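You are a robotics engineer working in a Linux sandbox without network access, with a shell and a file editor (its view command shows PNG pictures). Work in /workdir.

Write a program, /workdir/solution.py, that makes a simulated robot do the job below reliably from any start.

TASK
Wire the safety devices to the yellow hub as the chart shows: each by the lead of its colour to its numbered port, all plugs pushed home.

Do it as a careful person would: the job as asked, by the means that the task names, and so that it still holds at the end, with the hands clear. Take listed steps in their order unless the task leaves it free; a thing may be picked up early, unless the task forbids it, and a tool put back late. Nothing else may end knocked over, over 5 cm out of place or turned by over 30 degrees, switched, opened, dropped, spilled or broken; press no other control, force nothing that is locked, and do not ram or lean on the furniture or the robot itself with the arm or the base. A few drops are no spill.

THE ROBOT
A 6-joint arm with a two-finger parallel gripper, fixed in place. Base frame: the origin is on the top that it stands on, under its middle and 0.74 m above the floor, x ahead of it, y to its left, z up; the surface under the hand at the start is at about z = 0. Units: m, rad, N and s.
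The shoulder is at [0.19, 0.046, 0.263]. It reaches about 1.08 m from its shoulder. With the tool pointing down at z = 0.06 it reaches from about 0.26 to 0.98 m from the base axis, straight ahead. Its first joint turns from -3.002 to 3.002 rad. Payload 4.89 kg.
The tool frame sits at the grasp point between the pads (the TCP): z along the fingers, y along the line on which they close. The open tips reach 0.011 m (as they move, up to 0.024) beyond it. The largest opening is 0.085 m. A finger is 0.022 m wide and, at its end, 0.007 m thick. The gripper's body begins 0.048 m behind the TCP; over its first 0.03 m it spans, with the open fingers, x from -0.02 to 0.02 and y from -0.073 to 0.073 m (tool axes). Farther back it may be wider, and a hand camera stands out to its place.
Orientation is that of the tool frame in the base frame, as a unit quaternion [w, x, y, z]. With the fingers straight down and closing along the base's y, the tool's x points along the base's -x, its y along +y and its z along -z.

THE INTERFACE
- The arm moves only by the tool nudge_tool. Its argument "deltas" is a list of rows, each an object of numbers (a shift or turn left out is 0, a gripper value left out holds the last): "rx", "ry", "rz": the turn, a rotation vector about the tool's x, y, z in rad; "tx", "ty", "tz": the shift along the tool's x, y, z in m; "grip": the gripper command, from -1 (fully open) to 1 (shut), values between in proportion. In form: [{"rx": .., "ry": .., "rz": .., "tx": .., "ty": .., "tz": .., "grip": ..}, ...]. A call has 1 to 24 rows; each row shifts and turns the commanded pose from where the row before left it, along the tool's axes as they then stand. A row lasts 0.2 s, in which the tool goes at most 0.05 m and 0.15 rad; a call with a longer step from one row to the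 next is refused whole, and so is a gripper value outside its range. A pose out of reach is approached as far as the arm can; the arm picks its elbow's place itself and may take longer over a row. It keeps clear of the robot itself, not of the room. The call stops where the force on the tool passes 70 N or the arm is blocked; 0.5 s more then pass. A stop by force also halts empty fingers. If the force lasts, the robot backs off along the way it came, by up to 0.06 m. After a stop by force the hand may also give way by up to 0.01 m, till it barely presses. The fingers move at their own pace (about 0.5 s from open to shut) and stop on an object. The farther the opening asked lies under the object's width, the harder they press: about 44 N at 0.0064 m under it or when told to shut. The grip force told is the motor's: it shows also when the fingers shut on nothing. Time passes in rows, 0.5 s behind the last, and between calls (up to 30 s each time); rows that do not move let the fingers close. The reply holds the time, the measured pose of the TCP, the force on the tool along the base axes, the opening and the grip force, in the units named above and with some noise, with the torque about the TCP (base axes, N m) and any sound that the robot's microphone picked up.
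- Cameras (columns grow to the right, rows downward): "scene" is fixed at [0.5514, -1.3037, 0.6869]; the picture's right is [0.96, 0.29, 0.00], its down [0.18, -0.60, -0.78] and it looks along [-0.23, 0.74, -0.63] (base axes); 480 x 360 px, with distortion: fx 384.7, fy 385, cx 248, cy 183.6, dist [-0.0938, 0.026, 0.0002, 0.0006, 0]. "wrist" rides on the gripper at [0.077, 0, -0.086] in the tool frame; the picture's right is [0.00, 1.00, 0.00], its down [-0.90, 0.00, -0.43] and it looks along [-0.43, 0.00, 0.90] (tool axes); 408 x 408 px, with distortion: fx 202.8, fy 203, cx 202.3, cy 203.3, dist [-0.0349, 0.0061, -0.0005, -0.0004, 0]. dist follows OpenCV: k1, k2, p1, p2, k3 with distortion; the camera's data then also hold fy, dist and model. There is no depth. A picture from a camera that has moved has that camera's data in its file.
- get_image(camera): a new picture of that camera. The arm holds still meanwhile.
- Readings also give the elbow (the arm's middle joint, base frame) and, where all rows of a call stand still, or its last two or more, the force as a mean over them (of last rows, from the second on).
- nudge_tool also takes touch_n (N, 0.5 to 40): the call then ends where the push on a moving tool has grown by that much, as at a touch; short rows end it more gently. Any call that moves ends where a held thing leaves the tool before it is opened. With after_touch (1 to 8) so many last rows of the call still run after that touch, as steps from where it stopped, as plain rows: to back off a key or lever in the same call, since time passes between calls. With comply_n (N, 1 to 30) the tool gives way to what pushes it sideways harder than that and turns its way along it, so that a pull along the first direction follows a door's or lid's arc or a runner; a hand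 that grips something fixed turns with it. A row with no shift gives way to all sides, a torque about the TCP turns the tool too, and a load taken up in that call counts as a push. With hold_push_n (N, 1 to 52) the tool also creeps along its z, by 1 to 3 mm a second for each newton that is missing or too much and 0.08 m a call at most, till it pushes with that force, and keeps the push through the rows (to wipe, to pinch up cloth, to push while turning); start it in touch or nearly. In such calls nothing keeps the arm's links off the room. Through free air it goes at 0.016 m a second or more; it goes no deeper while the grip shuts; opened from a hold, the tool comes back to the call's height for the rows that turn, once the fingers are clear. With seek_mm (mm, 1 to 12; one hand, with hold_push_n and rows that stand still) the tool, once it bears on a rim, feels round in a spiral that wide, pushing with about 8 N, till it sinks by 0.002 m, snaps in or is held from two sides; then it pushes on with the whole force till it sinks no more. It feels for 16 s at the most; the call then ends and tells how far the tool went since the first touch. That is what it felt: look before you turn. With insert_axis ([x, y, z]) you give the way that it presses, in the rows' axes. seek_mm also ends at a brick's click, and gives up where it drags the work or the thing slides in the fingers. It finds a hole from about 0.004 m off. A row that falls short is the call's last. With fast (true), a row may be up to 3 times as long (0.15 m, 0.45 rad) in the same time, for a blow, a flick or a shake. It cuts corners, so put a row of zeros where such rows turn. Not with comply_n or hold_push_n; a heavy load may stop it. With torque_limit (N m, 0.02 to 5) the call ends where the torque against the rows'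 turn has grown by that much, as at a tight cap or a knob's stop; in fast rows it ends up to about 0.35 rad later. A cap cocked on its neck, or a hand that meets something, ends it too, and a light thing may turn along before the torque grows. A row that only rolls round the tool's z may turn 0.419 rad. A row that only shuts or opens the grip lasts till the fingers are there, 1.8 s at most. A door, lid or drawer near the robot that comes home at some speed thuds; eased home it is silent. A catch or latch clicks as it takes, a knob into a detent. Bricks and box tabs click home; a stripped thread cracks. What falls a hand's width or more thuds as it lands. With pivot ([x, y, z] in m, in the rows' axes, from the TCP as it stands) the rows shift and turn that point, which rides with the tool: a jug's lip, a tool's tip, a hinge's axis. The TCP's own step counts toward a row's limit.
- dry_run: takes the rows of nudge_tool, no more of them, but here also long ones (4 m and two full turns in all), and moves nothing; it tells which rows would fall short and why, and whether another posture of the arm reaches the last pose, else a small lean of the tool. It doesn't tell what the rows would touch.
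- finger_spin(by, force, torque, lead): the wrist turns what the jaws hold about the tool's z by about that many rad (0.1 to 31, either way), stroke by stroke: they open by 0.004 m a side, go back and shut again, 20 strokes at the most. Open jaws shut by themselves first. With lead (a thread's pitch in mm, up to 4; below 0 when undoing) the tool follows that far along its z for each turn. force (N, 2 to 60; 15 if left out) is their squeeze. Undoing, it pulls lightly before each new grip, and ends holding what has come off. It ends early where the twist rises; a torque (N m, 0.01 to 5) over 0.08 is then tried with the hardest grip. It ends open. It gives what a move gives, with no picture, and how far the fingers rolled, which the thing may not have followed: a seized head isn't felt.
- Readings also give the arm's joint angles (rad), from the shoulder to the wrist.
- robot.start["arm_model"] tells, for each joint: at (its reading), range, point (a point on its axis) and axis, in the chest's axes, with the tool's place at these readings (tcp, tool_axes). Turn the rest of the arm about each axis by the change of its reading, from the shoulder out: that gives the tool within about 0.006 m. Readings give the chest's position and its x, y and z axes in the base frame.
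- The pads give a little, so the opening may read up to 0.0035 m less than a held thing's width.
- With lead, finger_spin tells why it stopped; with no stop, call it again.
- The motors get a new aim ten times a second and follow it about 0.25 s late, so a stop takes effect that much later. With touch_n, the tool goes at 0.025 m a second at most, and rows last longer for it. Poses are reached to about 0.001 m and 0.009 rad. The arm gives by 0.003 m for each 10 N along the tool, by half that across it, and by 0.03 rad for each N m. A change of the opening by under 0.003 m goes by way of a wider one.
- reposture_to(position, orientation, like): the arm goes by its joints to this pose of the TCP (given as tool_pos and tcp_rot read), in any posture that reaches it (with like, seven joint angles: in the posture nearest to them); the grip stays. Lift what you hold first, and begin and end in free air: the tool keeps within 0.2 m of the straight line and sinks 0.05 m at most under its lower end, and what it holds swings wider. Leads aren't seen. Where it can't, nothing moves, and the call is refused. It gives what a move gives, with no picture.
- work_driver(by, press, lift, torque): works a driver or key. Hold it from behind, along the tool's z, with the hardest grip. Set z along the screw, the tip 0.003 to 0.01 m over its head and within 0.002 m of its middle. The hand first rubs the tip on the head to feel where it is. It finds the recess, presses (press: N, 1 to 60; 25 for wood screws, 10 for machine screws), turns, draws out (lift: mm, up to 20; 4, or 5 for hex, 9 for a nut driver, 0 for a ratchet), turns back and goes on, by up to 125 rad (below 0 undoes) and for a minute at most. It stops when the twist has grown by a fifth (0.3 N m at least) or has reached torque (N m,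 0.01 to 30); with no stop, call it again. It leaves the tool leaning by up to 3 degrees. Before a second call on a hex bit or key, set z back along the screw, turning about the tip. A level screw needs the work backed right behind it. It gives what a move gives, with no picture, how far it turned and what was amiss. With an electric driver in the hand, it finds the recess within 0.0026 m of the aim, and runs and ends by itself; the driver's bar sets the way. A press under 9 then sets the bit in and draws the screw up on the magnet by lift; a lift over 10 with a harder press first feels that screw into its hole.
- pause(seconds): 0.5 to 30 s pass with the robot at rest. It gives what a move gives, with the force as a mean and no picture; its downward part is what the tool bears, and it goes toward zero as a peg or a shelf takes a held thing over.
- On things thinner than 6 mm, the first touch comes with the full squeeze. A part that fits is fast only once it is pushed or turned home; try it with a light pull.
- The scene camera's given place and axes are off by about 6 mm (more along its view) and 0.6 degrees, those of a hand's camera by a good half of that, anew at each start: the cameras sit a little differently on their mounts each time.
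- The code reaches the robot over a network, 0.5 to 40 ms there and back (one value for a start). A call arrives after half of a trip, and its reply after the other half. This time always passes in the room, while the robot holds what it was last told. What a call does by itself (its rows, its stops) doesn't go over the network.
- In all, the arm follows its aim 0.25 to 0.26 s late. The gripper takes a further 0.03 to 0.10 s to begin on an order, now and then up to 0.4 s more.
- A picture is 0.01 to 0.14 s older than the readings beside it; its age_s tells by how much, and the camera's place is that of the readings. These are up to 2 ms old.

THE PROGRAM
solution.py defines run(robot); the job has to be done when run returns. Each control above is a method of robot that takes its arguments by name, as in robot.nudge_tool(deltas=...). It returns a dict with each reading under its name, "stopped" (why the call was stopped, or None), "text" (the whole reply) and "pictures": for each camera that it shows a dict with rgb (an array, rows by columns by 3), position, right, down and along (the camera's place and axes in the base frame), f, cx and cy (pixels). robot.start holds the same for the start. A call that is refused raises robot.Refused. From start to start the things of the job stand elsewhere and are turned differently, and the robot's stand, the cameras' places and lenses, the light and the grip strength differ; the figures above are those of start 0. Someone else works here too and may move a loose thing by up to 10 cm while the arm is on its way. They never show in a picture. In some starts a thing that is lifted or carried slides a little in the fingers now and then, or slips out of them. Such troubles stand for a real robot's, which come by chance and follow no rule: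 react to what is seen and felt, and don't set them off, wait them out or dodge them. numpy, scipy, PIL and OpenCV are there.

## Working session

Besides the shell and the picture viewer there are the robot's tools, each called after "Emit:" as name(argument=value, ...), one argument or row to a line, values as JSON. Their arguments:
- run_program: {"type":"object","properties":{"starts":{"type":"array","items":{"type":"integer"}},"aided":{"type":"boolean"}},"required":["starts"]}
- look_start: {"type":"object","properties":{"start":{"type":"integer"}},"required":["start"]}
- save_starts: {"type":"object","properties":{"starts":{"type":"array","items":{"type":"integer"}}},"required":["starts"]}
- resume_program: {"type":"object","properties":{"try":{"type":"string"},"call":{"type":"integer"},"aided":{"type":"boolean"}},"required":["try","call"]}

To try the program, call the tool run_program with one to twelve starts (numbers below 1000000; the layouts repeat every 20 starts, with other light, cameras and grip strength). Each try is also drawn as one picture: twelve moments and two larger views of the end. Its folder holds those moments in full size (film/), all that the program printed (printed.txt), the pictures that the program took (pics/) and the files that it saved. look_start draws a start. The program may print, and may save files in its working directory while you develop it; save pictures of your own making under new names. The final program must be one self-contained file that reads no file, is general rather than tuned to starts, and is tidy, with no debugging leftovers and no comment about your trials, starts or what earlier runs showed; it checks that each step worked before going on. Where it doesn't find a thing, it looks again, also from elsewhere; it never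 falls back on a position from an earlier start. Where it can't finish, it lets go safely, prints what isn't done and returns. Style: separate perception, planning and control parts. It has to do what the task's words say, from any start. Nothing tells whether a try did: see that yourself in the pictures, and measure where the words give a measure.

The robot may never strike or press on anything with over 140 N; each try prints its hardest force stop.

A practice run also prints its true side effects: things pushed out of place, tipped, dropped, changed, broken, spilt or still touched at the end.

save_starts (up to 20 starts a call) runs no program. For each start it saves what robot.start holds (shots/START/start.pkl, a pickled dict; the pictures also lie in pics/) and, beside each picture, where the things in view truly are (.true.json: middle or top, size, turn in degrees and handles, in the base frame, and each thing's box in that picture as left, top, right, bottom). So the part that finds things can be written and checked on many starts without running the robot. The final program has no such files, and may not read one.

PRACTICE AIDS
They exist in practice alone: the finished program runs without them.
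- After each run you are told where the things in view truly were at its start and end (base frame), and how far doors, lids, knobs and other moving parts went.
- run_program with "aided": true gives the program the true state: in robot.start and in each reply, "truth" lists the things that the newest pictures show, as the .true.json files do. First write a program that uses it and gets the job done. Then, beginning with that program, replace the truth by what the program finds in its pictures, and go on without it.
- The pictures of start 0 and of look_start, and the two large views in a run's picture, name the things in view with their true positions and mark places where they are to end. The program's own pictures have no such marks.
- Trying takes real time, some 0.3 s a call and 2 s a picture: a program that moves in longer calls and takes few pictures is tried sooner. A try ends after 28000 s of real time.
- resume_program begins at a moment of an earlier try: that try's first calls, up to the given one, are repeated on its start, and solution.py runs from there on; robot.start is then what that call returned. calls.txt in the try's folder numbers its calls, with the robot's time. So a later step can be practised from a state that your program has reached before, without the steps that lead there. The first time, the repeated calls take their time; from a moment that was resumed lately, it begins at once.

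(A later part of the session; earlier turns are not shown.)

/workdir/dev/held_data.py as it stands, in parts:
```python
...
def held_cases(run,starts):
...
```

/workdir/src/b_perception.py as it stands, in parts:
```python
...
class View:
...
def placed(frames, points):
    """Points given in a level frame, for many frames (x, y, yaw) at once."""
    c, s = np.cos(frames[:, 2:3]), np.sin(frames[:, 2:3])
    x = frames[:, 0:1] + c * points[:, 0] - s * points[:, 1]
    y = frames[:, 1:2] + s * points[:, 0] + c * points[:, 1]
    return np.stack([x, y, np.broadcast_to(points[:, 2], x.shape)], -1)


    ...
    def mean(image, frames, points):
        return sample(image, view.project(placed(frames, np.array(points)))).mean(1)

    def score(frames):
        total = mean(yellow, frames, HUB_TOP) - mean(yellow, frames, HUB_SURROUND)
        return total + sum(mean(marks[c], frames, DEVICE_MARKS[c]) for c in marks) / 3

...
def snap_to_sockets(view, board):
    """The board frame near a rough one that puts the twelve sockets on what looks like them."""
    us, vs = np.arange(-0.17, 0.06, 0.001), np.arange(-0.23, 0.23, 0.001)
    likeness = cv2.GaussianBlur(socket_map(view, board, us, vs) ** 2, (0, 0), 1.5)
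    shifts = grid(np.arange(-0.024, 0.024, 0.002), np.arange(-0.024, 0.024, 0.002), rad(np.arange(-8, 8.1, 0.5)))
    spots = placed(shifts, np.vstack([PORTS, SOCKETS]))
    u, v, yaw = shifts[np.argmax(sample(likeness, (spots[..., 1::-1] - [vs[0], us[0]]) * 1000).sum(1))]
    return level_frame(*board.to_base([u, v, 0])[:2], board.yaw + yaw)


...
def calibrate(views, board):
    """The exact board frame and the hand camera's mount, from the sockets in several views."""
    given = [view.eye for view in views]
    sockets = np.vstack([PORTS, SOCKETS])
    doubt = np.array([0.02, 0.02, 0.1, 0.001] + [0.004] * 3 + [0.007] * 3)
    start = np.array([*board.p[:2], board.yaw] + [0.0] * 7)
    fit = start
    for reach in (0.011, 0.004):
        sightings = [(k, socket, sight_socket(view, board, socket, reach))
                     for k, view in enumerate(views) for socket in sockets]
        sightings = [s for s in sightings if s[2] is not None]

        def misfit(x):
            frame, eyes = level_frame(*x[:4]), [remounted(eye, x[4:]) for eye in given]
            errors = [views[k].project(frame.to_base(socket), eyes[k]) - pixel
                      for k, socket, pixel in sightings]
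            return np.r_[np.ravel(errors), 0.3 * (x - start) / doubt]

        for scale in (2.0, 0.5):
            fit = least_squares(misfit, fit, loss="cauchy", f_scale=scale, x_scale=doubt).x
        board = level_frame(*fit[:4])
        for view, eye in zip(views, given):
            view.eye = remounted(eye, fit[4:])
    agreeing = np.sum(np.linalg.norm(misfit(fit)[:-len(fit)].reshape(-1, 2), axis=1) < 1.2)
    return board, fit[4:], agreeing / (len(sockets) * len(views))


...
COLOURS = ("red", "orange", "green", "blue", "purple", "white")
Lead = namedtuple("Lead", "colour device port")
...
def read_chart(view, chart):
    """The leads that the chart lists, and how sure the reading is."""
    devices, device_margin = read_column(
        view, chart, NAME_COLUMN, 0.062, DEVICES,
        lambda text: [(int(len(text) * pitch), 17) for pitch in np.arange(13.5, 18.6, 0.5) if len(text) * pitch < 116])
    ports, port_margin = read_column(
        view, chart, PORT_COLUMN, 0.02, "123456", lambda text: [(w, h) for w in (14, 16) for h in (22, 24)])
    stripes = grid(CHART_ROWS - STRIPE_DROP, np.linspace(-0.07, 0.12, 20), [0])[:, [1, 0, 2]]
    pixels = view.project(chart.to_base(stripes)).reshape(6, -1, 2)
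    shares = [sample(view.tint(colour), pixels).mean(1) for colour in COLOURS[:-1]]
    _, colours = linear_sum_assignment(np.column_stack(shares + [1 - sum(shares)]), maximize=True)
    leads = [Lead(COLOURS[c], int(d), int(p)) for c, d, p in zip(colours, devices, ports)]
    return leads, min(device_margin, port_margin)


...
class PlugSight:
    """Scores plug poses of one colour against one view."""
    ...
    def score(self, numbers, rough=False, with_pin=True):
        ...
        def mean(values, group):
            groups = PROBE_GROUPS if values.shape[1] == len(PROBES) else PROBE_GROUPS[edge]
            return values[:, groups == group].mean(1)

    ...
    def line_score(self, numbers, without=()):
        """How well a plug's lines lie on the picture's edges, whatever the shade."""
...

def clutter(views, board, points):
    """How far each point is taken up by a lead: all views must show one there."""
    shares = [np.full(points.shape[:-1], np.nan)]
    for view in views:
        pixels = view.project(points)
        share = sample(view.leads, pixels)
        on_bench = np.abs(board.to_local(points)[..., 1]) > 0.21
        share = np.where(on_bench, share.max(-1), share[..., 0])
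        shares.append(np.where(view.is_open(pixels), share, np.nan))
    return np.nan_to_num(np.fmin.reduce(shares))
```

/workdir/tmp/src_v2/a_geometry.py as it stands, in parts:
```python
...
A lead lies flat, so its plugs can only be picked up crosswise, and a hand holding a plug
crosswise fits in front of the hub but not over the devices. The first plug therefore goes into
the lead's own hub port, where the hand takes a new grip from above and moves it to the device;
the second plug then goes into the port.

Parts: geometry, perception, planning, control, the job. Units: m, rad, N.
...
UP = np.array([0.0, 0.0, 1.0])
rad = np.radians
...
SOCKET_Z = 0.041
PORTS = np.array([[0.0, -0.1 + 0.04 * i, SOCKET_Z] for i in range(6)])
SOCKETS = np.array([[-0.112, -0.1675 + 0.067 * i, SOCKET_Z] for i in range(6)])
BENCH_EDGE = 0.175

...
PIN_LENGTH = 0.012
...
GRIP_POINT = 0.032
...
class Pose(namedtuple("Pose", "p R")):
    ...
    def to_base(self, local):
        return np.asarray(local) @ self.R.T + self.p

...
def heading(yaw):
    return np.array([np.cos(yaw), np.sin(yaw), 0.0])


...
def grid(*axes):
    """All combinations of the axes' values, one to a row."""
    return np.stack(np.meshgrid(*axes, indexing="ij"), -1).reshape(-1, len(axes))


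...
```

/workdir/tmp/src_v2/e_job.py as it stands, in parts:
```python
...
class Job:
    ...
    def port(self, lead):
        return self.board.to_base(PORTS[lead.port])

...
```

View /workdir/start0/pics/000_scene.png

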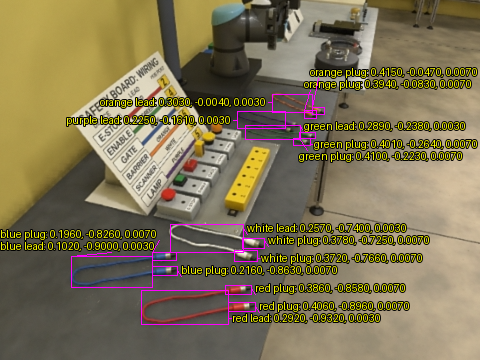

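```bash
cd /workdir && ls; ls runs runs/011_start0 | head -60; cat dev/brief.sh dev/trouble.sh; cat dev/t_held.py dev/held_data.py; cat dev/t_seat.py; cat dev/t_logic.py | head -80; nproc
```

```text
dev
pics
runs
shots
solution.py
src
start0
tmp
runs:
002_start0
003_start0
004_start0
005_start0
006_start7
007_start0
008_start0
009_start0
009_start1
009_start10
009_start11
009_start2
009_start3
009_start4
009_start5
009_start6
009_start7
009_start8
009_start9
010_start0
010_start1
010_start3
010_start7
011_start0
011_start10
011_start14
011_start18
011_start2
011_start4
011_start5
011_start6
012_start10

runs/011_start0:
cal.pk
calls.txt
film
film.png
held017.pk
held018.pk
held024.pk
held030.pk
held031.pk
held037.pk
held043.pk
held044.pk
held050.pk
held056.pk
held057.pk
held063.pk
held069.pk
held070.pk
held076.pk
held082.pk
held083.pk
held089.pk
log.txt
pics
printed.txt
#!/bin/sh
# brief.sh run start from to [width]
awk -v a=${3:-0} -v b=${4:-99999} '$1>=a && $1<=b' /workdir/runs/$1_start$2/log.txt | grep -v -e ' chart ' -e ' pulled ' | sed -e 's/  */ /g' -e 's/; the commanded pose is.*\[/ [/' -e 's/the tool went since the first touch://' -e 's/stopped in //' | cut -c1-${5:-130}
#!/bin/sh
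# trouble.sh run start [from to]: only the lines that are not routine
sh /workdir/dev/brief.sh $1 $2 ${3:-0} ${4:-99999} 170 | sed -e 's/(e [^)]*)//g' -e 's/the force on the tool changed by as much as was asked; the com[a-z ]*/touch /' -e 's/the force on the tool passed its limit at 70 N (the readings a/70N/' | awk '/ hov /{next} / == /{h=$4" "$5" "$6; next} / see /{s=$0; next} / grasp /{g=$0; next} /pushed OK/{ if ($(NF-1)+0>6 && NF>9) print h": "$0; next} /heard: pop/{next} / seat /{next} / board /{next} {if (s!="") print "   "s; if (g!="") print "   "g; s=""; g=""; print h": "$0}' | cut -c1-150
import sys; sys.path.insert(0,'/workdir/dev')
from held_data import *
def rings():
    rows=[]
    def arc(s,r,angles,g): rows.extend([(s,r*np.sin(a),r*np.cos(a),1,0,g) for a in angles])
    def side(ss,r,g): rows.extend([(s,k*r,0,0,k,g) for s in ss for k in (-1,1)])
    arc(22,7,(-0.8,-0.4,0,0.4,0.8),0); arc(12,7,(-0.8,-0.4,0,0.4,0.8),1); arc(0,4.25,(-0.5,0,0.5),2)
    arc(41.5,7,(-0.8,-0.4,0,0.4,0.8),3); arc(42,7,(-2.3,-1.95,1.95,2.3),4); side((50,53),3.9,5); side((1.5,4),4.25,6)
    for s in (25.5,29,32.5,36): arc(s,7,(-0.5,0.5),7)
    arc(54,3.6,(-2.1,-0.7,0,0.7,2.1),8)
    arc(17,7,(-0.5,0.5),9)
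    return np.array(rows)*[1e-3,1e-3,1e-3,1,1,1]
RG=rings()
def cues(view,tool,held,x,colour):
    img=np.dstack([np.log(view.rgb+0.06),view.tint(colour)])
    a=np.arctan2(held.axis[0],held.axis[2])+x[:,2]
    ax=np.c_[np.sin(a),0*a,np.cos(a)]; mid=held.middle+np.c_[x[:,0],x[:,3],x[:,1]]
    to=np.c_[np.cos(a),0*a,-np.sin(a)]; to*=np.sign(np.sum(to*(CAMERA_MOUNT-mid),1))[:,None]
    P=(mid+GRIP_POINT*ax)[:,None]-RG[:,0,None]*ax[:,None]+RG[:,1,None]*np.array([0,1,0])+RG[:,2,None]*to[:,None]
    px=view.project(tool.to_base(P)); d=RG[:,[4,3]]*1.1
    A,B=sample(img,px-d),sample(img,px+d)
    c=np.linalg.norm((A-B)[...,:3],axis=2); c=c/(c+0.25)
    return np.stack([c[:,RG[:,5]==g].mean(1) for g in range(10)],1)
WT=np.array([1.5,1,0.7,0.6,0.8,0.5,0.5,-1.5,0.5,-0.4])
def fit_held(view,tool,held,colour):
    score=lambda x: cues(view,tool,held,x,colour)@WT-W*((x[:,0]**2+x[:,1]**2)/0.004**2+x[:,3]**2/0.002**2)
    G=grid(np.arange(-0.007,0.0071,0.001),np.arange(-0.007,0.0071,0.001),rad(np.arange(-45,46,3)),[-0.0005,0.0005])
    sc=score(G); x,q=climb(score,G[np.argmax(sc)],[0.0007,0.0007,0.03,0.0005],5,100)
    near=np.abs(G[:,2])<0.11; x0,q0=climb(score,G[near][np.argmax(sc[near])],[0.0005,0.0005,1e-5,0.0005],4,80)
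    return x,q,q0
W=0.1
R=[]
for s,n,v,h,col,T,b in held_cases('011',(0,2,4,5,6,10,14,18)):
    x,q,q0=fit_held(v,v.tool,h,col)
    R.append((s,n,col,'top' if h.axis[2]>0.9 else 'side',T['tilt'] if T else -1,np.degrees(x[2]),q,q0,x[[0,1,3]]*1000))
for r in R:
    if r[4]>6 or abs(r[5])>9: print(*r[:5],'fit %.0f q%.2f q0 %.2f'%r[5:8],r[8].round(1))
for k in ('top','side'):
    A=np.array([(r[5],r[6],*r[8]) for r in R if r[3]==k and 0<=r[4]<=2]); print(k,len(A),np.percentile(A,[5,50,95],axis=0).round(2))
import sys; sys.path.insert(0,'/workdir/dev')
from lib import *
def held_cases(run,starts):
    for s in starts:
        b,_,_=rcal(run,s)
        L=[l.split() for l in open(f'/workdir/runs/{run}_start{s}/log.txt') if ' == ' in l]
        for f in sorted(glob.glob(f'/workdir/runs/{run}_start{s}/held*.pk')):
            n=int(f[-6:-3]); v=rv(run,s,n); h=Plug(*pickle.load(open(f,'rb')))
            col=[l[3] for l in L if float(l[0])<=v.time][-1]
            c=v.tool.to_base(h.tip-0.0275*h.axis)
            T=[t for t in v.truth or [] if t['name']==col+' plug' and np.linalg.norm(t['centre']-c)<0.02]
            yield s,n,v,h,col,(T[0] if T else None),b
if __name__=='__main__':
    ims=[]
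    for s,n,v,h,col,T,b in held_cases('011',(0,6,18)):
        if len(ims)>=48: break
        p=v.project(v.tool.to_base(h.middle)).astype(int)
        im=bgr(v.rgb[p[1]-70:p[1]+70,p[0]-32:p[0]+32],2); cv2.putText(im,'%d/%d %s'%(s,n,T['tilt'] if T else ''),(2,12),0,0.4,(0,255,255),1); ims.append(im)
    sheet('/workdir/tmp/show.png',ims,12)
import sys; sys.path.insert(0,'/workdir/dev')
from lib import *
LEADS=[Lead('red',0,1),Lead('green',1,3),Lead('blue',2,0),Lead('orange',3,5),Lead('white',4,2),Lead('purple',5,4)]
def seat_cases(run,starts):
    for s in starts:
        b,_,_=rcal(run,s)
        L=[l.split() for l in open(f'/workdir/runs/{run}_start{s}/log.txt') if ' seat ' in l]
        for n in sorted({int(l[1][1:]) for l in L}):
            V=[rv(run,s,k) for k in (n-2,n-1,n)]
            for l in L:
                if int(l[1][1:])!=n: continue
                lead=[x for x in LEADS if x.colour==l[3]][0]; sock=b.to_base(PORTS[lead.port] if l[4]=='port' else SOCKETS[lead.device])
                T=[t['centre'][2]*1000-55 for v in V for t in v.truth or [] if t['name']==lead.colour+' plug' and np.hypot(*(t['centre']-sock)[:2])<0.003]
                yield s,n,V,lead,l[4],sock,(T[0] if T else 0 if lead.colour=='purple' else None),float(l[5]),float(l[6])
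def fit2(views,socket,colour):
    heights = np.arange(-0.003, 0.008, 0.00025)
    offsets = grid(heights, (-0.0005,0,0.0005), (-0.0005, 0, 0.0005))[:, ::-1]
    numbers = np.c_[socket + (GRIP_POINT - PIN_LENGTH) * UP + offsets, np.tile([0, np.pi / 2], (len(offsets), 1))]
    sc=np.array([PlugSight(v,colour).line_score(numbers,['pin']).reshape(len(heights),-1).max(1) for v in views])
    m=sc.mean(0); return m.max(),heights[np.argmax(m)]*1000
if __name__=='__main__':
    R=[]
    for s,n,V,lead,kind,sock,T,q,h in seat_cases('011',(0,2,4,5,6,10,14,18)):
        q2,h2=fit2(V,sock,lead.colour); R.append((T,h,h2,q,q2,kind))
        if T is None or T>0.5 or abs(h2)>1.2: print(s,n,lead.colour,kind,T,'old',q,h,'new %.2f %.2f'%(q2,h2))
    for k in ('port','socket'):
        A=np.array([r[:5] for r in R if r[0] is not None and r[0]<0.5 and r[5]==k]); print(k,len(A),np.percentile(A,[0,5,50,95,100],axis=0).round(2))
exec(open('/workdir/dev/lib.py').read())
import traceback
L=[(Pose(*b),Pose(*c),T) for b,c,T in pickle.load(open('/workdir/dev/layouts.pkl','rb'))]
LEADS=[Lead('red',0,1),Lead('green',1,3),Lead('blue',2,0),Lead('orange',3,5),Lead('white',4,2),Lead('purple',5,4)]
LOG=[]
def log(*a): LOG.append(' '.join(map(str,a)))
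log_plugs=log_grasp=log_held=log_push=lambda *a,**k:None
class World:
    class Refused(Exception): pass
    def __init__(s,n,seed,slip):
        s.b,s.c,T=L[n]; s.rng=np.random.default_rng(seed); s.slip=slip
        s.start=pickle.load(open(f'/workdir/shots/{n}/start.pkl','rb')); s.p=np.array(s.start['tool_pos']); w,x,y,z=s.start['tcp_rot']; s.R=Rotation.from_quat([x,y,z,w]).as_matrix(); s.t=0; s.op=0.085
        s.plugs=[]; s.held=None; s.pics=0
        for col in COLOURS:
            P=true_plugs(T,col)
            while len(P)<2: P.append((s.b.to_base([0.04,0.3+0.042*len(P),0.007]),s.b.yaw,90))
            for p,y,_ in P[:2]: s.plugs.append(dict(col=col,m=p-0.0045*heading(y),a=heading(y),seat=False))
    def drag(s,A):
        B=[p for p in s.plugs if p['col']==A['col'] and p is not A][0]
        d=(B['m']-A['m'])*[1,1,0]
        if not B['seat'] and A['m'][2]>0.36: s.drop(B,A['m'],heading(s.b.yaw))
        elif not B['seat'] and np.linalg.norm(d)>0.3: s.drop(B,A['m']*[1,1,0]+0.3*unit(d),unit(d))
    def drop(s,P,at,a):
        a=unit(a*[1,1,0]+s.rng.normal(0,0.2,3)*[1,1,0]); P['a']=a
        P['m']=at*[1,1,0]+UP*(ground_under(s.b,at+np.linspace(-0.02,0.03,6)[:,None]*a).max()+0.007)
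    def nudge_tool(s,deltas,**k):
        assert len(deltas)<=24; text=''; stopped=None
        if 'hold_push_n' in k:
            P=s.held; S=s.b.to_base(np.vstack([PORTS,SOCKETS])); tip=P['m']+GRIP_POINT*P['a']; so=S[np.argmin(np.linalg.norm(S-tip,axis=1))]
            assert np.linalg.norm((so-tip)[:2])<0.004,(so,tip)
            r=s.rng.random(); d=so-tip-UP*(0.012 if r>0.1 else 0.008 if r>0.05 else 0)*1; s.p=s.p+d; P['m']=P['m']+d; s.t+=5
            if r>0.1: P['seat']=True; text='heard: snap'
            deltas=[]; stopped='it sank'
        for r in deltas:
            t=np.array([r.get(k,0) for k in('tx','ty','tz')]); w=np.array([r.get(k,0) for k in('rx','ry','rz')])
            if np.linalg.norm(t)>0.05 or np.linalg.norm(w)>0.15: raise AssertionError('long row')
            s.p=s.p+s.R@t; s.R=s.R@Rotation.from_rotvec(w).as_matrix(); s.t+=0.2; pose=Pose(s.p,s.R)
            if posture_for(pose) is None: log('UNREACHABLE',s.b.to_local(s.p))
            if s.held is not None:
                P=s.held; m=pose.to_base(s.h.middle)
                if P['seat'] and m[2]>0.066: P['seat']=False; text='heard: pop'
                P['m'],P['a']=m,s.R@s.h.axis; s.drag(P)
                if m[2]>0.1 and s.rng.random()<s.slip:
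                    s.drop(P,m,P['a']); s.held=None; s.op=0.0; stopped='stopped in row 1: the held thing left the tool'; break
            if 'grip' in r:
                s.op=(1-r['grip'])/2*0.085
                if s.op>0.016 and s.held is not None:
                    P=s.held; s.held=None
                    if not P['seat'] and not(P['a'][2]<-0.95 and P['m'][2]<0.07): s.drop(P,P['m'],P['a'])
                if s.op<0.01:
                    c=pose.to_base([0,0,0.017]); P=min(s.plugs,key=lambda p:np.linalg.norm(p['m']-c))
                    if np.linalg.norm(P['m']-c)<0.045: s.held=P; s.h=in_hand(Plug(P['m'],P['a'],1),pose); s.op=0.014
        s.t+=0.5; x,y,z,w=Rotation.from_matrix(s.R).as_quat()
        return dict(tool_pos=s.p,tcp_rot=[w,x,y,z],opening=s.op,text=text,stopped=stopped,time=round(s.t,1),wrist_force=[0,0,0])
class V:
    def __init__(s,pose): s.eye=Pose(pose.to_base(CAMERA_MOUNT),pose.R)
    def sees(s,p):
        l=s.eye.to_local(p); return l[2]>0 and abs(l[1])<l[2] and -1.8*l[2]<l[0]<0.3*l[2]
def _picture(self,camera='wrist'): W.pics+=1; return V(self.pose)
Arm.picture=_picture
find_board=lambda v:W.b
snap_to_sockets=lambda v,b:b
calibrate=lambda vs,b:(b,np.zeros(6),1.0)
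find_chart=lambda v,b:W.c
read_chart=lambda v,c:(LEADS,0.2)
clutter=lambda views,board,points: np.zeros(points.shape[:-1])
def find_plugs(views,b,c,col,**k): return [Plug(p['m'],p['a'],0.88) for p in W.plugs if p['col']==col and not p['seat'] and views[0].sees(p['m'])]
class PlugSight:
    def __init__(s,v,c): s.view=v; s.colour=c
    def score(s,n): return [0.85]
def refine_plug(sights,b,n):
    p=min((p for p in W.plugs if p['col']==sights[0].colour),key=lambda p:np.linalg.norm(p['m']-n[:3])); return Plug(p['m'],p['a'],0.88)
def fit_seated(views,so,col): return (0.8,0) if any(p['seat'] and p['col']==col and np.linalg.norm(p['m']-so)<0.025 for p in W.plugs) else (0.2,0)
import io,contextlib,collections
for n in eval(sys.argv[1]):
    W=World(n,n+int(sys.argv[3]) if len(sys.argv)>3 else n,float(sys.argv[2])); LOG.clear(); t=time.time(); out=io.StringIO()
    try:
        with contextlib.redirect_stdout(out): run(W)
    except Exception: traceback.print_exc(limit=-3)
    ev=collections.Counter(l[:70] for l in LOG if l.startswith(('SET','UNR','put','lay')) and not l.startswith('UNR'))
2
```

```bash
cd /workdir && ls runs/011_start0/film && sh dev/brief.sh 011 0 0 230 150 && cat dev/lib.py dev/show.py && tail -5 dev/t_logic.py
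```

```text
00_0s.png
01_20s.png
02_52s.png
03_79s.png
04_103s.png
05_132s.png
06_179s.png
07_226s.png
08_284s.png
09_356s.png
10_443s.png
11_533s.png
 13.2 p6 board [ 0.2919 -0.5096 -0.0008] -0.06926696747867989 [-0.0005 -0.0013 0.0036 0.0021 0.0001 0.0028] 0.9666666666666667
 21.8 p9 see red | 110 -388 6 y27 s0 q0.90 (e -0.1 -0.1 -0.8 s0) | 90 -351 6 y28 s0 q0.90 (e 0.2 -1.0 -0.8 s0) 
 21.8 p9 see green truth [(array([0.109, 0.246, 0.008]), 90), (array([0.118, 0.287, 0.008]), 90)] 
 21.8 p9 see blue | -80 -355 6 y28 s0 q0.88 (e -0.7 0.0 -0.8 s0) | -99 -318 6 y28 s-0 q0.88 (e -0.5 0.1 -0.8 s0) 
 21.8 p9 see orange | -154 198 25 y147 s42 q0.67 
 21.8 p9 see white | 82 -213 6 y-9 s-0 q0.91 (e 0.1 1.0 -0.8 s0) | 76 -255 7 y-9 s0 q0.90 (e 0.1 0.2 -0.8 s0) 
 21.8 p9 see purple 
 35.5 p11 see green | 103 245 6 y-11 s-0 q0.85 (e -0.8 -0.7 -0.8 s0) | 112 287 7 y-12 s-0 q0.84 (e -0.9 -0.5 -0.8 s0) 
 35.5 p11 see orange | 97 430 6 y-31 s0 q0.90 (e -0.1 1.2 -0.8 s0) | 119 466 7 y-31 s-0 q0.90 (e 0.8 1.3 -0.8 s0) 
 35.5 p11 see purple | 47 343 7 y-14 s0 q0.84 | 38 301 8 y-13 s-10 q0.83 
 35.5 p11 == green False False
 43.3 p13 see green | 103 246 6 y-12 s-0 q0.86 (e -1.0 -0.0 -0.8 s0) | 112 287 7 y-12 s0 q0.86 (e -1.0 -0.0 -0.8 s0) 
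 48.7 p15 see green | 103 246 7 y-12 s0 q0.85 (e -0.6 0.0 -0.8 s0) 
 50.5 p16 hov green | 103 246 6 y-12 s0 q0.85 (e -0.7 0.1 -0.8 s0) last 0.84
 53.7 p16 grasp 0.4 s85 r0 m5.0 w29 off [-0.5 1.3 0.6] [ 1.3 -1.3 0.5]
 67.7 p17 pushed OK [ -0.3 -0.2 -13.5] [ 1.1 -0.5 0. ] 1 0.0139 
 68.7 p17 == green True False
 75.0 p17 * heard: pop [-0.3, 0.4, -0.9]
 84.5 p18 pushed OK [ -0.1 -0.6 -12.1] [ 0. -0.5 -0.7] 2 0.014 
 87.3 p18 == green False True
 91.1 p20 see green | -54 87 24 y31 s22 q0.91 (e -0.6 -0.3 0.3 s22) 
 97.2 p22 see green | -54 87 24 y33 s21 q0.89 (e -0.6 -0.0 -0.2 s22) 
 98.8 p23 hov green | -54 87 23 y32 s22 q0.88 (e -0.6 -0.1 -0.5 s22) last 0.86
 102.0 p23 grasp 0.1 s75 r-0 m8.0 w29 off [ 1.2 -1.1 0.4] [ 0. -0.4 -0.1]
 117.1 p24 pushed OK [ 0.9 -0.3 -13.3] [-0.2 0.7 -0.7] 1 0.014 
 119.3 p24 == white False False
 123.7 p26 see white | 81 -213 7 y-9 s-0 q0.91 (e -0.2 0.9 -0.8 s0) | 75 -255 6 y-9 s0 q0.90 (e -0.4 0.0 -0.8 s0) 
 130.0 p28 see white | 81 -213 6 y-9 s0 q0.90 (e -0.3 0.6 -0.8 s0) 
 131.6 p29 hov white | 81 -214 7 y-9 s-0 q0.90 (e -0.3 0.6 -0.8 s0) last 0.90
 134.8 p29 grasp 0.4 s85 r0 m5.0 w29 off [-0.4 1.2 -0.1] [-0.1 0.3 0. ]
 149.2 p30 pushed OK [ -0.5 -0.8 -13.5] [ 0.8 0.1 -0. ] 1 0.0147 
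 150.1 p30 == white True False
 156.7 p30 * heard: pop [-0.1, -0.4, 0.3]
 166.6 p31 pushed OK [ -0.3 -0.7 -12.2] [ 0.3 0.5 -1.2] 1 0.0141 
 169.7 p31 == white False True
 173.3 p33 see white | -48 -111 19 y-59 s14 q0.85 (e 0.3 1.0 -1.7 s16) 
 181.5 p35 see white | -49 -112 20 y-59 s17 q0.80 (e -0.1 0.4 -0.6 s16) 
 183.2 p36 hov white | -48 -112 20 y-59 s16 q0.78 (e -0.0 0.4 -0.6 s16) last 0.72
 186.4 p36 grasp 0.4 s75 r0 m6.0 w29 off [-0.3 -0.6 1.7] [-0.2 -0.2 0.7]
 202.5 p37 pushed OK [ 0.5 -0.3 -14.3] [ 0.9 -0.3 -0.5] 2 0.0148 
 204.8 p37 == blue False False
 210.5 p39 see blue | -79 -355 6 y28 s0 q0.87 (e -0.5 -0.0 -0.8 s0) | -100 -318 6 y28 s0 q0.87 (e -0.7 0.3 -0.8 s0) 
 215.2 p41 see blue | -99 -318 6 y28 s0 q0.87 (e -0.1 -0.0 -0.8 s0) 
 216.9 p42 hov blue | -99 -318 6 y28 s0 q0.86 (e -0.2 0.2 -0.8 s0) last 0.84
 220.1 p42 grasp 0.4 s85 r-0 m5.0 w29 off [-0.3 0.3 0.2] [-1. 0.3 -0.9]
import glob,pickle,json,time,sys,os
exec(''.join(open(f).read() for f in sorted(glob.glob('/workdir/src/[a-e]_*.py'))))
np.set_printoptions(precision=4,suppress=True,linewidth=200)
def survey(s,run='009'):
    out={}
    for f in sorted(glob.glob(f'/workdir/runs/{run}_start{s}/*.pkl')):
        d=pickle.load(open(f,'rb')); v=View(d['pic']); v.truth=d['truth']; v.tool=Pose(*d['tool']); out[d['name']]=v
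    return out
def png(f):
    d=json.load(open(f[:-4]+'.json')); d['rgb']=cv2.imread(f)[:,:,::-1].copy(); return View(d)
def bgr(a,k=1):
    a=np.clip(np.asarray(a,np.float32)*255,0,255).astype(np.uint8)
    a=cv2.cvtColor(a,cv2.COLOR_GRAY2BGR) if a.ndim==2 else np.ascontiguousarray(a[:,:,::-1])
    return cv2.resize(a,None,fx=k,fy=k,interpolation=cv2.INTER_CUBIC) if k!=1 else a
def sheet(out,ims,cols):
    h=max(i.shape[0] for i in ims); w=max(i.shape[1] for i in ims); M=np.zeros((-(-len(ims)//cols)*h,cols*w,3),np.uint8)
    for k,i in enumerate(ims): M[k//cols*h:k//cols*h+i.shape[0],k%cols*w:k%cols*w+i.shape[1]]=i
    cv2.imwrite(out,M)

def surveyed(s):
    V=survey(s); b,m=pickle.load(open('/workdir/dev/cal009.pkl','rb'))[s]
    for v in V.values(): v.eye=remounted(v.eye,m)
    return V,Pose(*b)
def true_plugs(truth,colour):
    out=[]
    for t in truth or []:
        if t['name']==colour+' plug':
            out.append((np.array(t['centre']),rad(t['yaw']-90),t['tilt']))
    return out
def draw(im,view,plug,k=1,col=(0,255,255)):
    a,b=view.project(plug.tip)*k+(k-1)/2,view.project(plug.tip-PLUG_LENGTH*plug.axis)*k+(k-1)/2
    cv2.line(im,tuple(np.round(a).astype(int)),tuple(np.round(b).astype(int)),col,1); cv2.circle(im,tuple(np.round(a).astype(int)),2,(255,0,255),-1)
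    cv2.putText(im,'%.2f'%plug.quality,tuple(np.round(b).astype(int)),0,0.4,col,1)

def rv(run,s,n,cal=True):
    d=pickle.load(open(f'/workdir/runs/{run}_start{s}/v{n:03d}.pkl','rb')); v=View(d['pic']); v.truth=d['truth']; v.tool=Pose(*d['tool']); v.time=d['time']; v.opening=d['opening']; v.n=n
    if cal and v.rgb.shape[0]==408: v.eye=remounted(v.eye,rcal(run,s)[2])
    return v
def rcal(run,s):
    c=pickle.load(open(f'/workdir/runs/{run}_start{s}/cal.pk','rb')); return Pose(*c[0]),Pose(*c[1]),c[2]
import sys; sys.path.insert(0,'/workdir/dev')
from lib import *
run,s=sys.argv[1],int(sys.argv[2]); ns=[int(x) for x in sys.argv[3].split(',')]; cols=int(sys.argv[4]) if len(sys.argv)>4 else 3; k=float(sys.argv[5]) if len(sys.argv)>5 else 1
ims=[]
for n in ns:
    v=rv(run,s,n); im=bgr(v.rgb,k); cv2.putText(im,'p%d %.0fs'%(n,v.time),(4,im.shape[0]-8),0,0.5,(0,255,255),1); ims.append(im)
sheet('/workdir/tmp/show.png',ims,cols)
    try:
        with contextlib.redirect_stdout(out): run(W)
    except Exception: traceback.print_exc(limit=-3)
    ev=collections.Counter(l[:70] for l in LOG if l.startswith(('SET','UNR','put','lay')) and not l.startswith('UNR'))
    print(n,sum(p['seat'] for p in W.plugs),'sim %.0f real %.0f pics %d unreach %d'%(W.t,time.time()-t,W.pics,sum(l.startswith('UNR') for l in LOG)),dict(ev),out.getvalue().strip()[:100],flush=True)
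```

View /workdir/runs/011_start0/film.png

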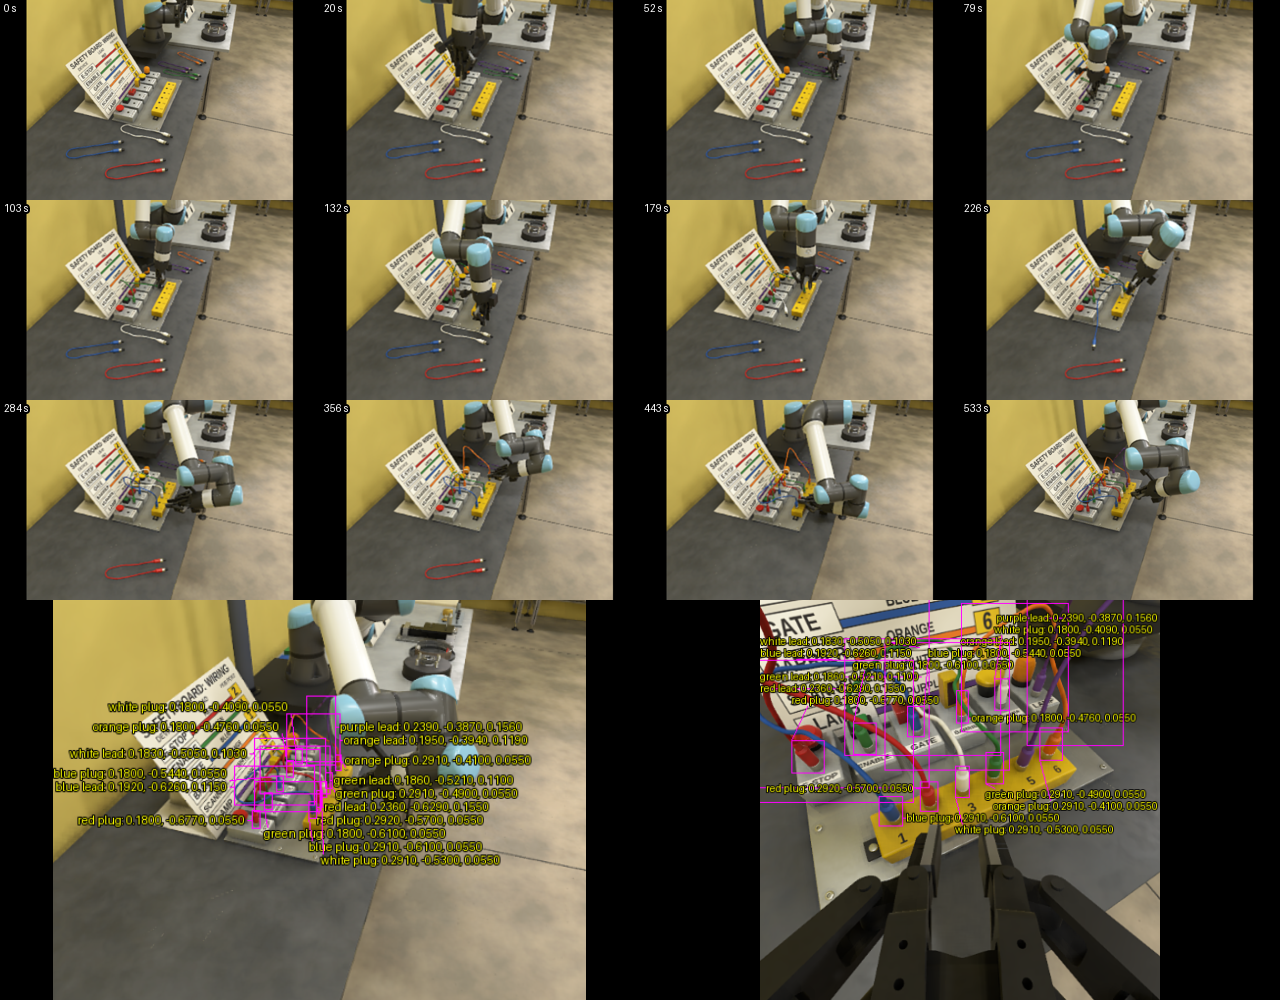

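```bash
cd /workdir && grep -h ' chart ' runs/011_start*/log.txt | cut -c1-70; python3 dev/t_held.py; python3 dev/t_seat.py | tail -14; cat dev/t_seatz.py; cat dev/tail_exit.py | head -40
```

```text
  16.5 p7 chart [-0.1979  0.0044  0.0008] 0.16771560907363892 [('red',
  17.5 p7 chart [-0.2132 -0.1172  0.0005] 0.18842333555221558 [('red',
  16.8 p7 chart [-0.2483  0.0146  0.0009] 0.16775846481323242 [('red',
  17.6 p7 chart [-0.2331 -0.1222  0.0011] 0.10690003633499146 [('red',
  16.5 p7 chart [-0.2268 -0.0392  0.0008] 0.17324751615524292 [('red',
  18.0 p7 chart [-0.2296 -0.1093  0.0008] 0.18410104513168335 [('red',
  18.0 p7 chart [-0.242  -0.1032  0.0006] 0.19345450401306152 [('red',
  16.9 p7 chart [-0.2523  0.0901 -0.0003] 0.13758820295333862 [('red',
0 31 white top 1 fit 12 q3.21 q0 3.12 [-1.8  0.7  0.9]
0 70 red top 1 fit 14 q3.83 q0 3.66 [-2.8  1.7  0.4]
2 85 blue side 33 fit -20 q3.56 q0 2.72 [4.4 5.  0.8]
2 90 blue side 20 fit -34 q4.15 q0 3.14 [-0.6  3.6  1. ]
2 91 blue side 12 fit -11 q4.12 q0 3.96 [5.9 2.6 0.7]
2 92 blue top 1 fit 10 q3.46 q0 3.18 [-2.4  0.5  0.9]
2 130 purple top -1 fit 14 q3.79 q0 3.52 [-3.3  1.3  0.8]
2 138 purple top -1 fit 11 q3.77 q0 3.91 [-2.7  0.3  0.7]
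2 185 red side 24 fit -22 q3.65 q0 2.70 [-7.3  0.1  0.7]
2 186 red side 33 fit -29 q3.74 q0 2.42 [-6.3 -1.9  0.5]
4 18 green top 1 fit 11 q3.36 q0 3.30 [-2.4  1.7 -0.5]
4 85 red top 0 fit 11 q3.41 q0 3.28 [-2.3  1.4 -0.4]
4 108 purple top -1 fit 10 q3.65 q0 3.52 [-2.8  1.2 -0. ]
5 18 green top 0 fit 11 q3.75 q0 3.43 [-2.1  1.4  0.5]
5 59 blue top 0 fit 12 q3.58 q0 3.55 [-2.1  2.1 -0.1]
5 71 orange side 4 fit -9 q3.82 q0 3.82 [-0.  -0.4  0.2]
6 44 white side 6 fit 12 q2.73 q0 2.52 [-3.4 -2.8 -0.4]
6 69 orange top 0 fit 11 q3.35 q0 3.29 [-2.2  2.1  0.4]
6 87 red top 3 fit 11 q3.47 q0 3.12 [-2.2  0.8 -0.1]
10 31 white top 0 fit 10 q3.29 q0 3.05 [-1.1  0.4  0.3]
10 37 white side 6 fit -9 q2.92 q0 2.84 [1.9 1.4 0.7]
14 23 green top 0 fit 9 q3.49 q0 3.43 [-2.4  1.7 -0.3]
14 46 white top 2 fit 9 q3.05 q0 2.84 [-1.6  1.7 -0.2]
14 77 orange top 2 fit 9 q2.71 q0 2.66 [-1.7  1.1 -0.2]
14 92 red side 8 fit 3 q3.19 q0 3.18 [-1.4  1.6  0.2]
14 93 red top 1 fit 13 q3.25 q0 3.01 [-2.4  0.3  0.4]
18 30 white top 31 fit -16 q2.53 q0 2.35 [4.6 2.2 0.4]
18 31 white top 33 fit -2 q2.66 q0 2.62 [ 3.9  1.9 -0.6]
18 53 blue top 0 fit 11 q3.77 q0 3.54 [-2.6  1.9 -0.1]
top 36 [[-1.04  2.78 -2.61 -0.28 -0.54]
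 [ 7.43  3.39 -1.42  0.7   0.28]
 [12.52  3.8   0.66  2.09  0.9 ]]
side 67 [[-5.92  2.98 -1.46 -1.1  -0.5 ]
 [-3.88  3.9  -0.47  0.58  0.18]
 [-0.76  4.26  1.44  1.71  0.87]]
18 210 orange port 0.0 old 0.85 -0.5 new 2.53 2.75
18 210 red port 0.0 old 0.84 1.0 new 2.56 2.25
18 210 purple socket 0 old 0.73 3.0 new 2.31 3.25
18 210 white socket 1.0 old 0.86 1.0 new 2.55 1.25
port 91 [[ 0.   -1.5  -0.75  0.24  1.46]
 [ 0.   -1.   -0.5   0.66  2.07]
 [ 0.    1.    1.5   0.84  2.49]
 [ 0.    2.5   3.25  0.9   2.81]
 [ 0.   12.    3.5   0.92  2.94]]
socket 89 [[ 0.   -2.   -0.75  0.67  2.  ]
 [ 0.   -1.   -0.15  0.77  2.16]
 [ 0.    0.    0.5   0.86  2.58]
 [ 0.    2.8   1.4   0.9   3.09]
 [ 0.    3.    3.5   0.92  3.22]]
import sys; sys.path.insert(0,'/workdir/dev')
from lib import *
run=sys.argv[1]
for s in map(int,sys.argv[2:]):
    b,_,_=rcal(run,s); H={}
    for f in sorted(glob.glob(f'/workdir/runs/{run}_start{s}/v*.pkl')):
        d=pickle.load(open(f,'rb'))
        for t in d['truth'] or []:
            if 'plug' not in t['name']: continue
            c=b.to_local(t['centre'])
            for nm,S in (('P',PORTS),('D',SOCKETS)):
                k=np.argmin(np.hypot(*(S-c)[:,:2].T))
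                if np.hypot(*(S[k]-c)[:2])<0.003 and t['centre'][2]<0.066:
                    h=H.setdefault(t['name'][0]+nm,[]); z=round(t['centre'][2]*1000,1)
                    if not h or h[-1][1]!=z: h.append((int(d['time']),z))
    print(s,'; '.join('%s %s'%(k,' '.join('%g@%d'%(z,t) for t,z in v)) for k,v in H.items() if any(z!=55 for t,z in v)))

def run(robot):
    arm=Arm(robot)
    board=level_frame(0.2909,-0.5095,0.0023,-0.0005)
    def pic(tag):
        a=robot.get_image(camera='scene')['pictures']['scene']['rgb']; b=robot.get_image(camera='wrist')['pictures']['wrist']['rgb']
        cv2.imwrite('x_%s_s.png'%tag,np.asarray(a)[:,:,::-1]); cv2.imwrite('x_%s_w.png'%tag,np.asarray(b)[:,:,::-1])
        print(tag,board.to_local(arm.pose.p).round(3),(board.R.T@arm.force).round(1),arm.reply['torque'],dict(arm.sounds))
    pic('0')
    for k in range(1,6):
        arm.move(arm.aim.backed(0.02),step=0.01); pic(str(k))
        if np.linalg.norm(arm.force)>5: break
```

```bash
cd /workdir && mkdir -p tmp/src_v2b && cp src/*.py tmp/src_v2b/ && python3 - <<'EOF'
import re
def sub(path, old, new, count=1):
    s=open(path).read(); assert s.count(old)>=1,(path,old); s=s.replace(old,new) if count==0 else s.replace(old,new,count); open(path,'w').write(s)
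A='src/a_geometry.py'; B='src/b_perception.py'
sub(A,'''crosswise fits in front of the hub but not over the devices. The first plug therefore goes into
the lead's own hub port, where the hand takes a new grip from above and moves it to the device;
the second plug then goes into the port.
''','''crosswise fits in front of the hub but not over the devices. The plug meant for a device therefore
first goes into a free hub port, where the hand takes a new grip from above and moves it on. The
devices are served first, from the middle outwards, so that the hand need not reach in under the
loops of finished leads; then the other ends go into their ports.
''')
sub(A,'''PORTS = np.array([[0.0, -0.1 + 0.04 * i, SOCKET_Z] for i in range(6)])
SOCKETS = np.array([[-0.112, -0.1675 + 0.067 * i, SOCKET_Z] for i in range(6)])
''','''SOCKETS = np.array([[0.0, -0.1 + 0.04 * i, SOCKET_Z] for i in range(6)]
                   + [[-0.112, -0.1675 + 0.067 * i, SOCKET_Z] for i in range(6)])
PORTS, DEVICE_SOCKETS = range(6), range(6, 12)
''')
sub(B,"placed(shifts, np.vstack([PORTS, SOCKETS]))","placed(shifts, SOCKETS)")
sub(B,"    sockets = np.vstack([PORTS, SOCKETS])\n","")
sub(B,"for socket in sockets]","for socket in SOCKETS]")
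sub(B,"len(sockets) * len(views)","len(SOCKETS) * len(views)")
sub(B,"Lead(COLOURS[c], int(d), int(p))","Lead(COLOURS[c], DEVICE_SOCKETS[d], PORTS[p])")
s=open(B).read()
i=s.index("def fit_seated"); j=s.index("def clutter")
s=s[:i]+'''def upright_numbers(middles):
    return np.c_[middles, np.tile([0, np.pi / 2], (len(middles), 1))]


def fit_seated(views, place, colour):
    """How well the views show a plug upright in a socket, and how far it stands above home."""
    heights = np.arange(-0.002, 0.0125, 0.0005)
    offsets = grid(heights, (-0.0007, 0, 0.0007), (-0.0007, 0, 0.0007))[:, ::-1]
    numbers = upright_numbers(place + (GRIP_POINT - PIN_LENGTH) * UP + offsets)
    sights = [PlugSight(view, colour) for view in views]
    looks = np.array([sight.score(numbers, with_pin=False).reshape(len(heights), -1).max(1) for sight in sights])
    lines = np.array([sight.line_score(numbers, ["pin"]).reshape(len(heights), -1).max(1) for sight in sights])
    clearest = looks[np.argsort(-looks.max(1))[:2]].mean(0)
    return clearest.max(), min(heights[np.argmax(clearest)], heights[np.argmax(lines.mean(0))])


def has_turned(view, tool, held, colour):
    """Whether a plug held crosswise and upright has turned between the fingers."""
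    shifts = np.arange(-0.007, 0.0071, 0.001)
    trials = grid(shifts, (-0.0005, 0.0005), shifts, rad(np.arange(-45, 46, 3)))
    axis, towards = tool.R @ held.axis, np.arctan2(tool.R[1, 2], tool.R[0, 2])
    slope = np.arctan2(-axis[2], axis @ heading(towards))
    numbers = np.c_[tool.to_base(held.middle + trials[:, :3]), np.full(len(trials), towards), slope + trials[:, 3]]
    scores = PlugSight(view, colour).line_score(numbers) - 0.1 * np.sum(trials[:, :3] ** 2, 1) / 0.004 ** 2
    return scores.max() - scores[np.abs(trials[:, 3]) < rad(10)].max() > 0.4


'''+s[j:]
open(B,'w').write(s)
EOF
cat > dev/t_held2.py <<'EOF'
import sys; sys.path.insert(0,'/workdir/dev')
from held_data import *
import inspect
src=open('/workdir/src/b_perception.py').read(); f=src[src.index('def has_turned'):src.index('def clutter')].replace('> 0.4','').replace('has_turned','gain')
exec(f)
R=[]
for s,n,v,h,col,T,b in held_cases(sys.argv[1],eval(sys.argv[2])):
    if h.axis[2]>0.9: continue
    t=time.time(); g=gain(v,v.tool,h,col); R.append((s,n,col,T['tilt'] if T else -1,round(float(g),2)))
print(time.time()-t,len(R)); print([r for r in R if r[3]>5 or r[4]>0.1])
EOF
python3 dev/t_held2.py 011 '(0,2,4,5,6,10,14,18)'
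```

```text
0.25049710273742676 113
[(2, 85, 'blue', 33, 0.59), (2, 90, 'blue', 20, 0.91), (2, 91, 'blue', 12, 0.01), (2, 185, 'red', 24, 0.7), (2, 186, 'red', 33, 1.0), (6, 44, 'white', 6, 0.0), (6, 86, 'red', 6, 0.0), (10, 37, 'white', 6, 0.0), (14, 22, 'green', 6, 0.0), (14, 92, 'red', 8, 0.0)]
```

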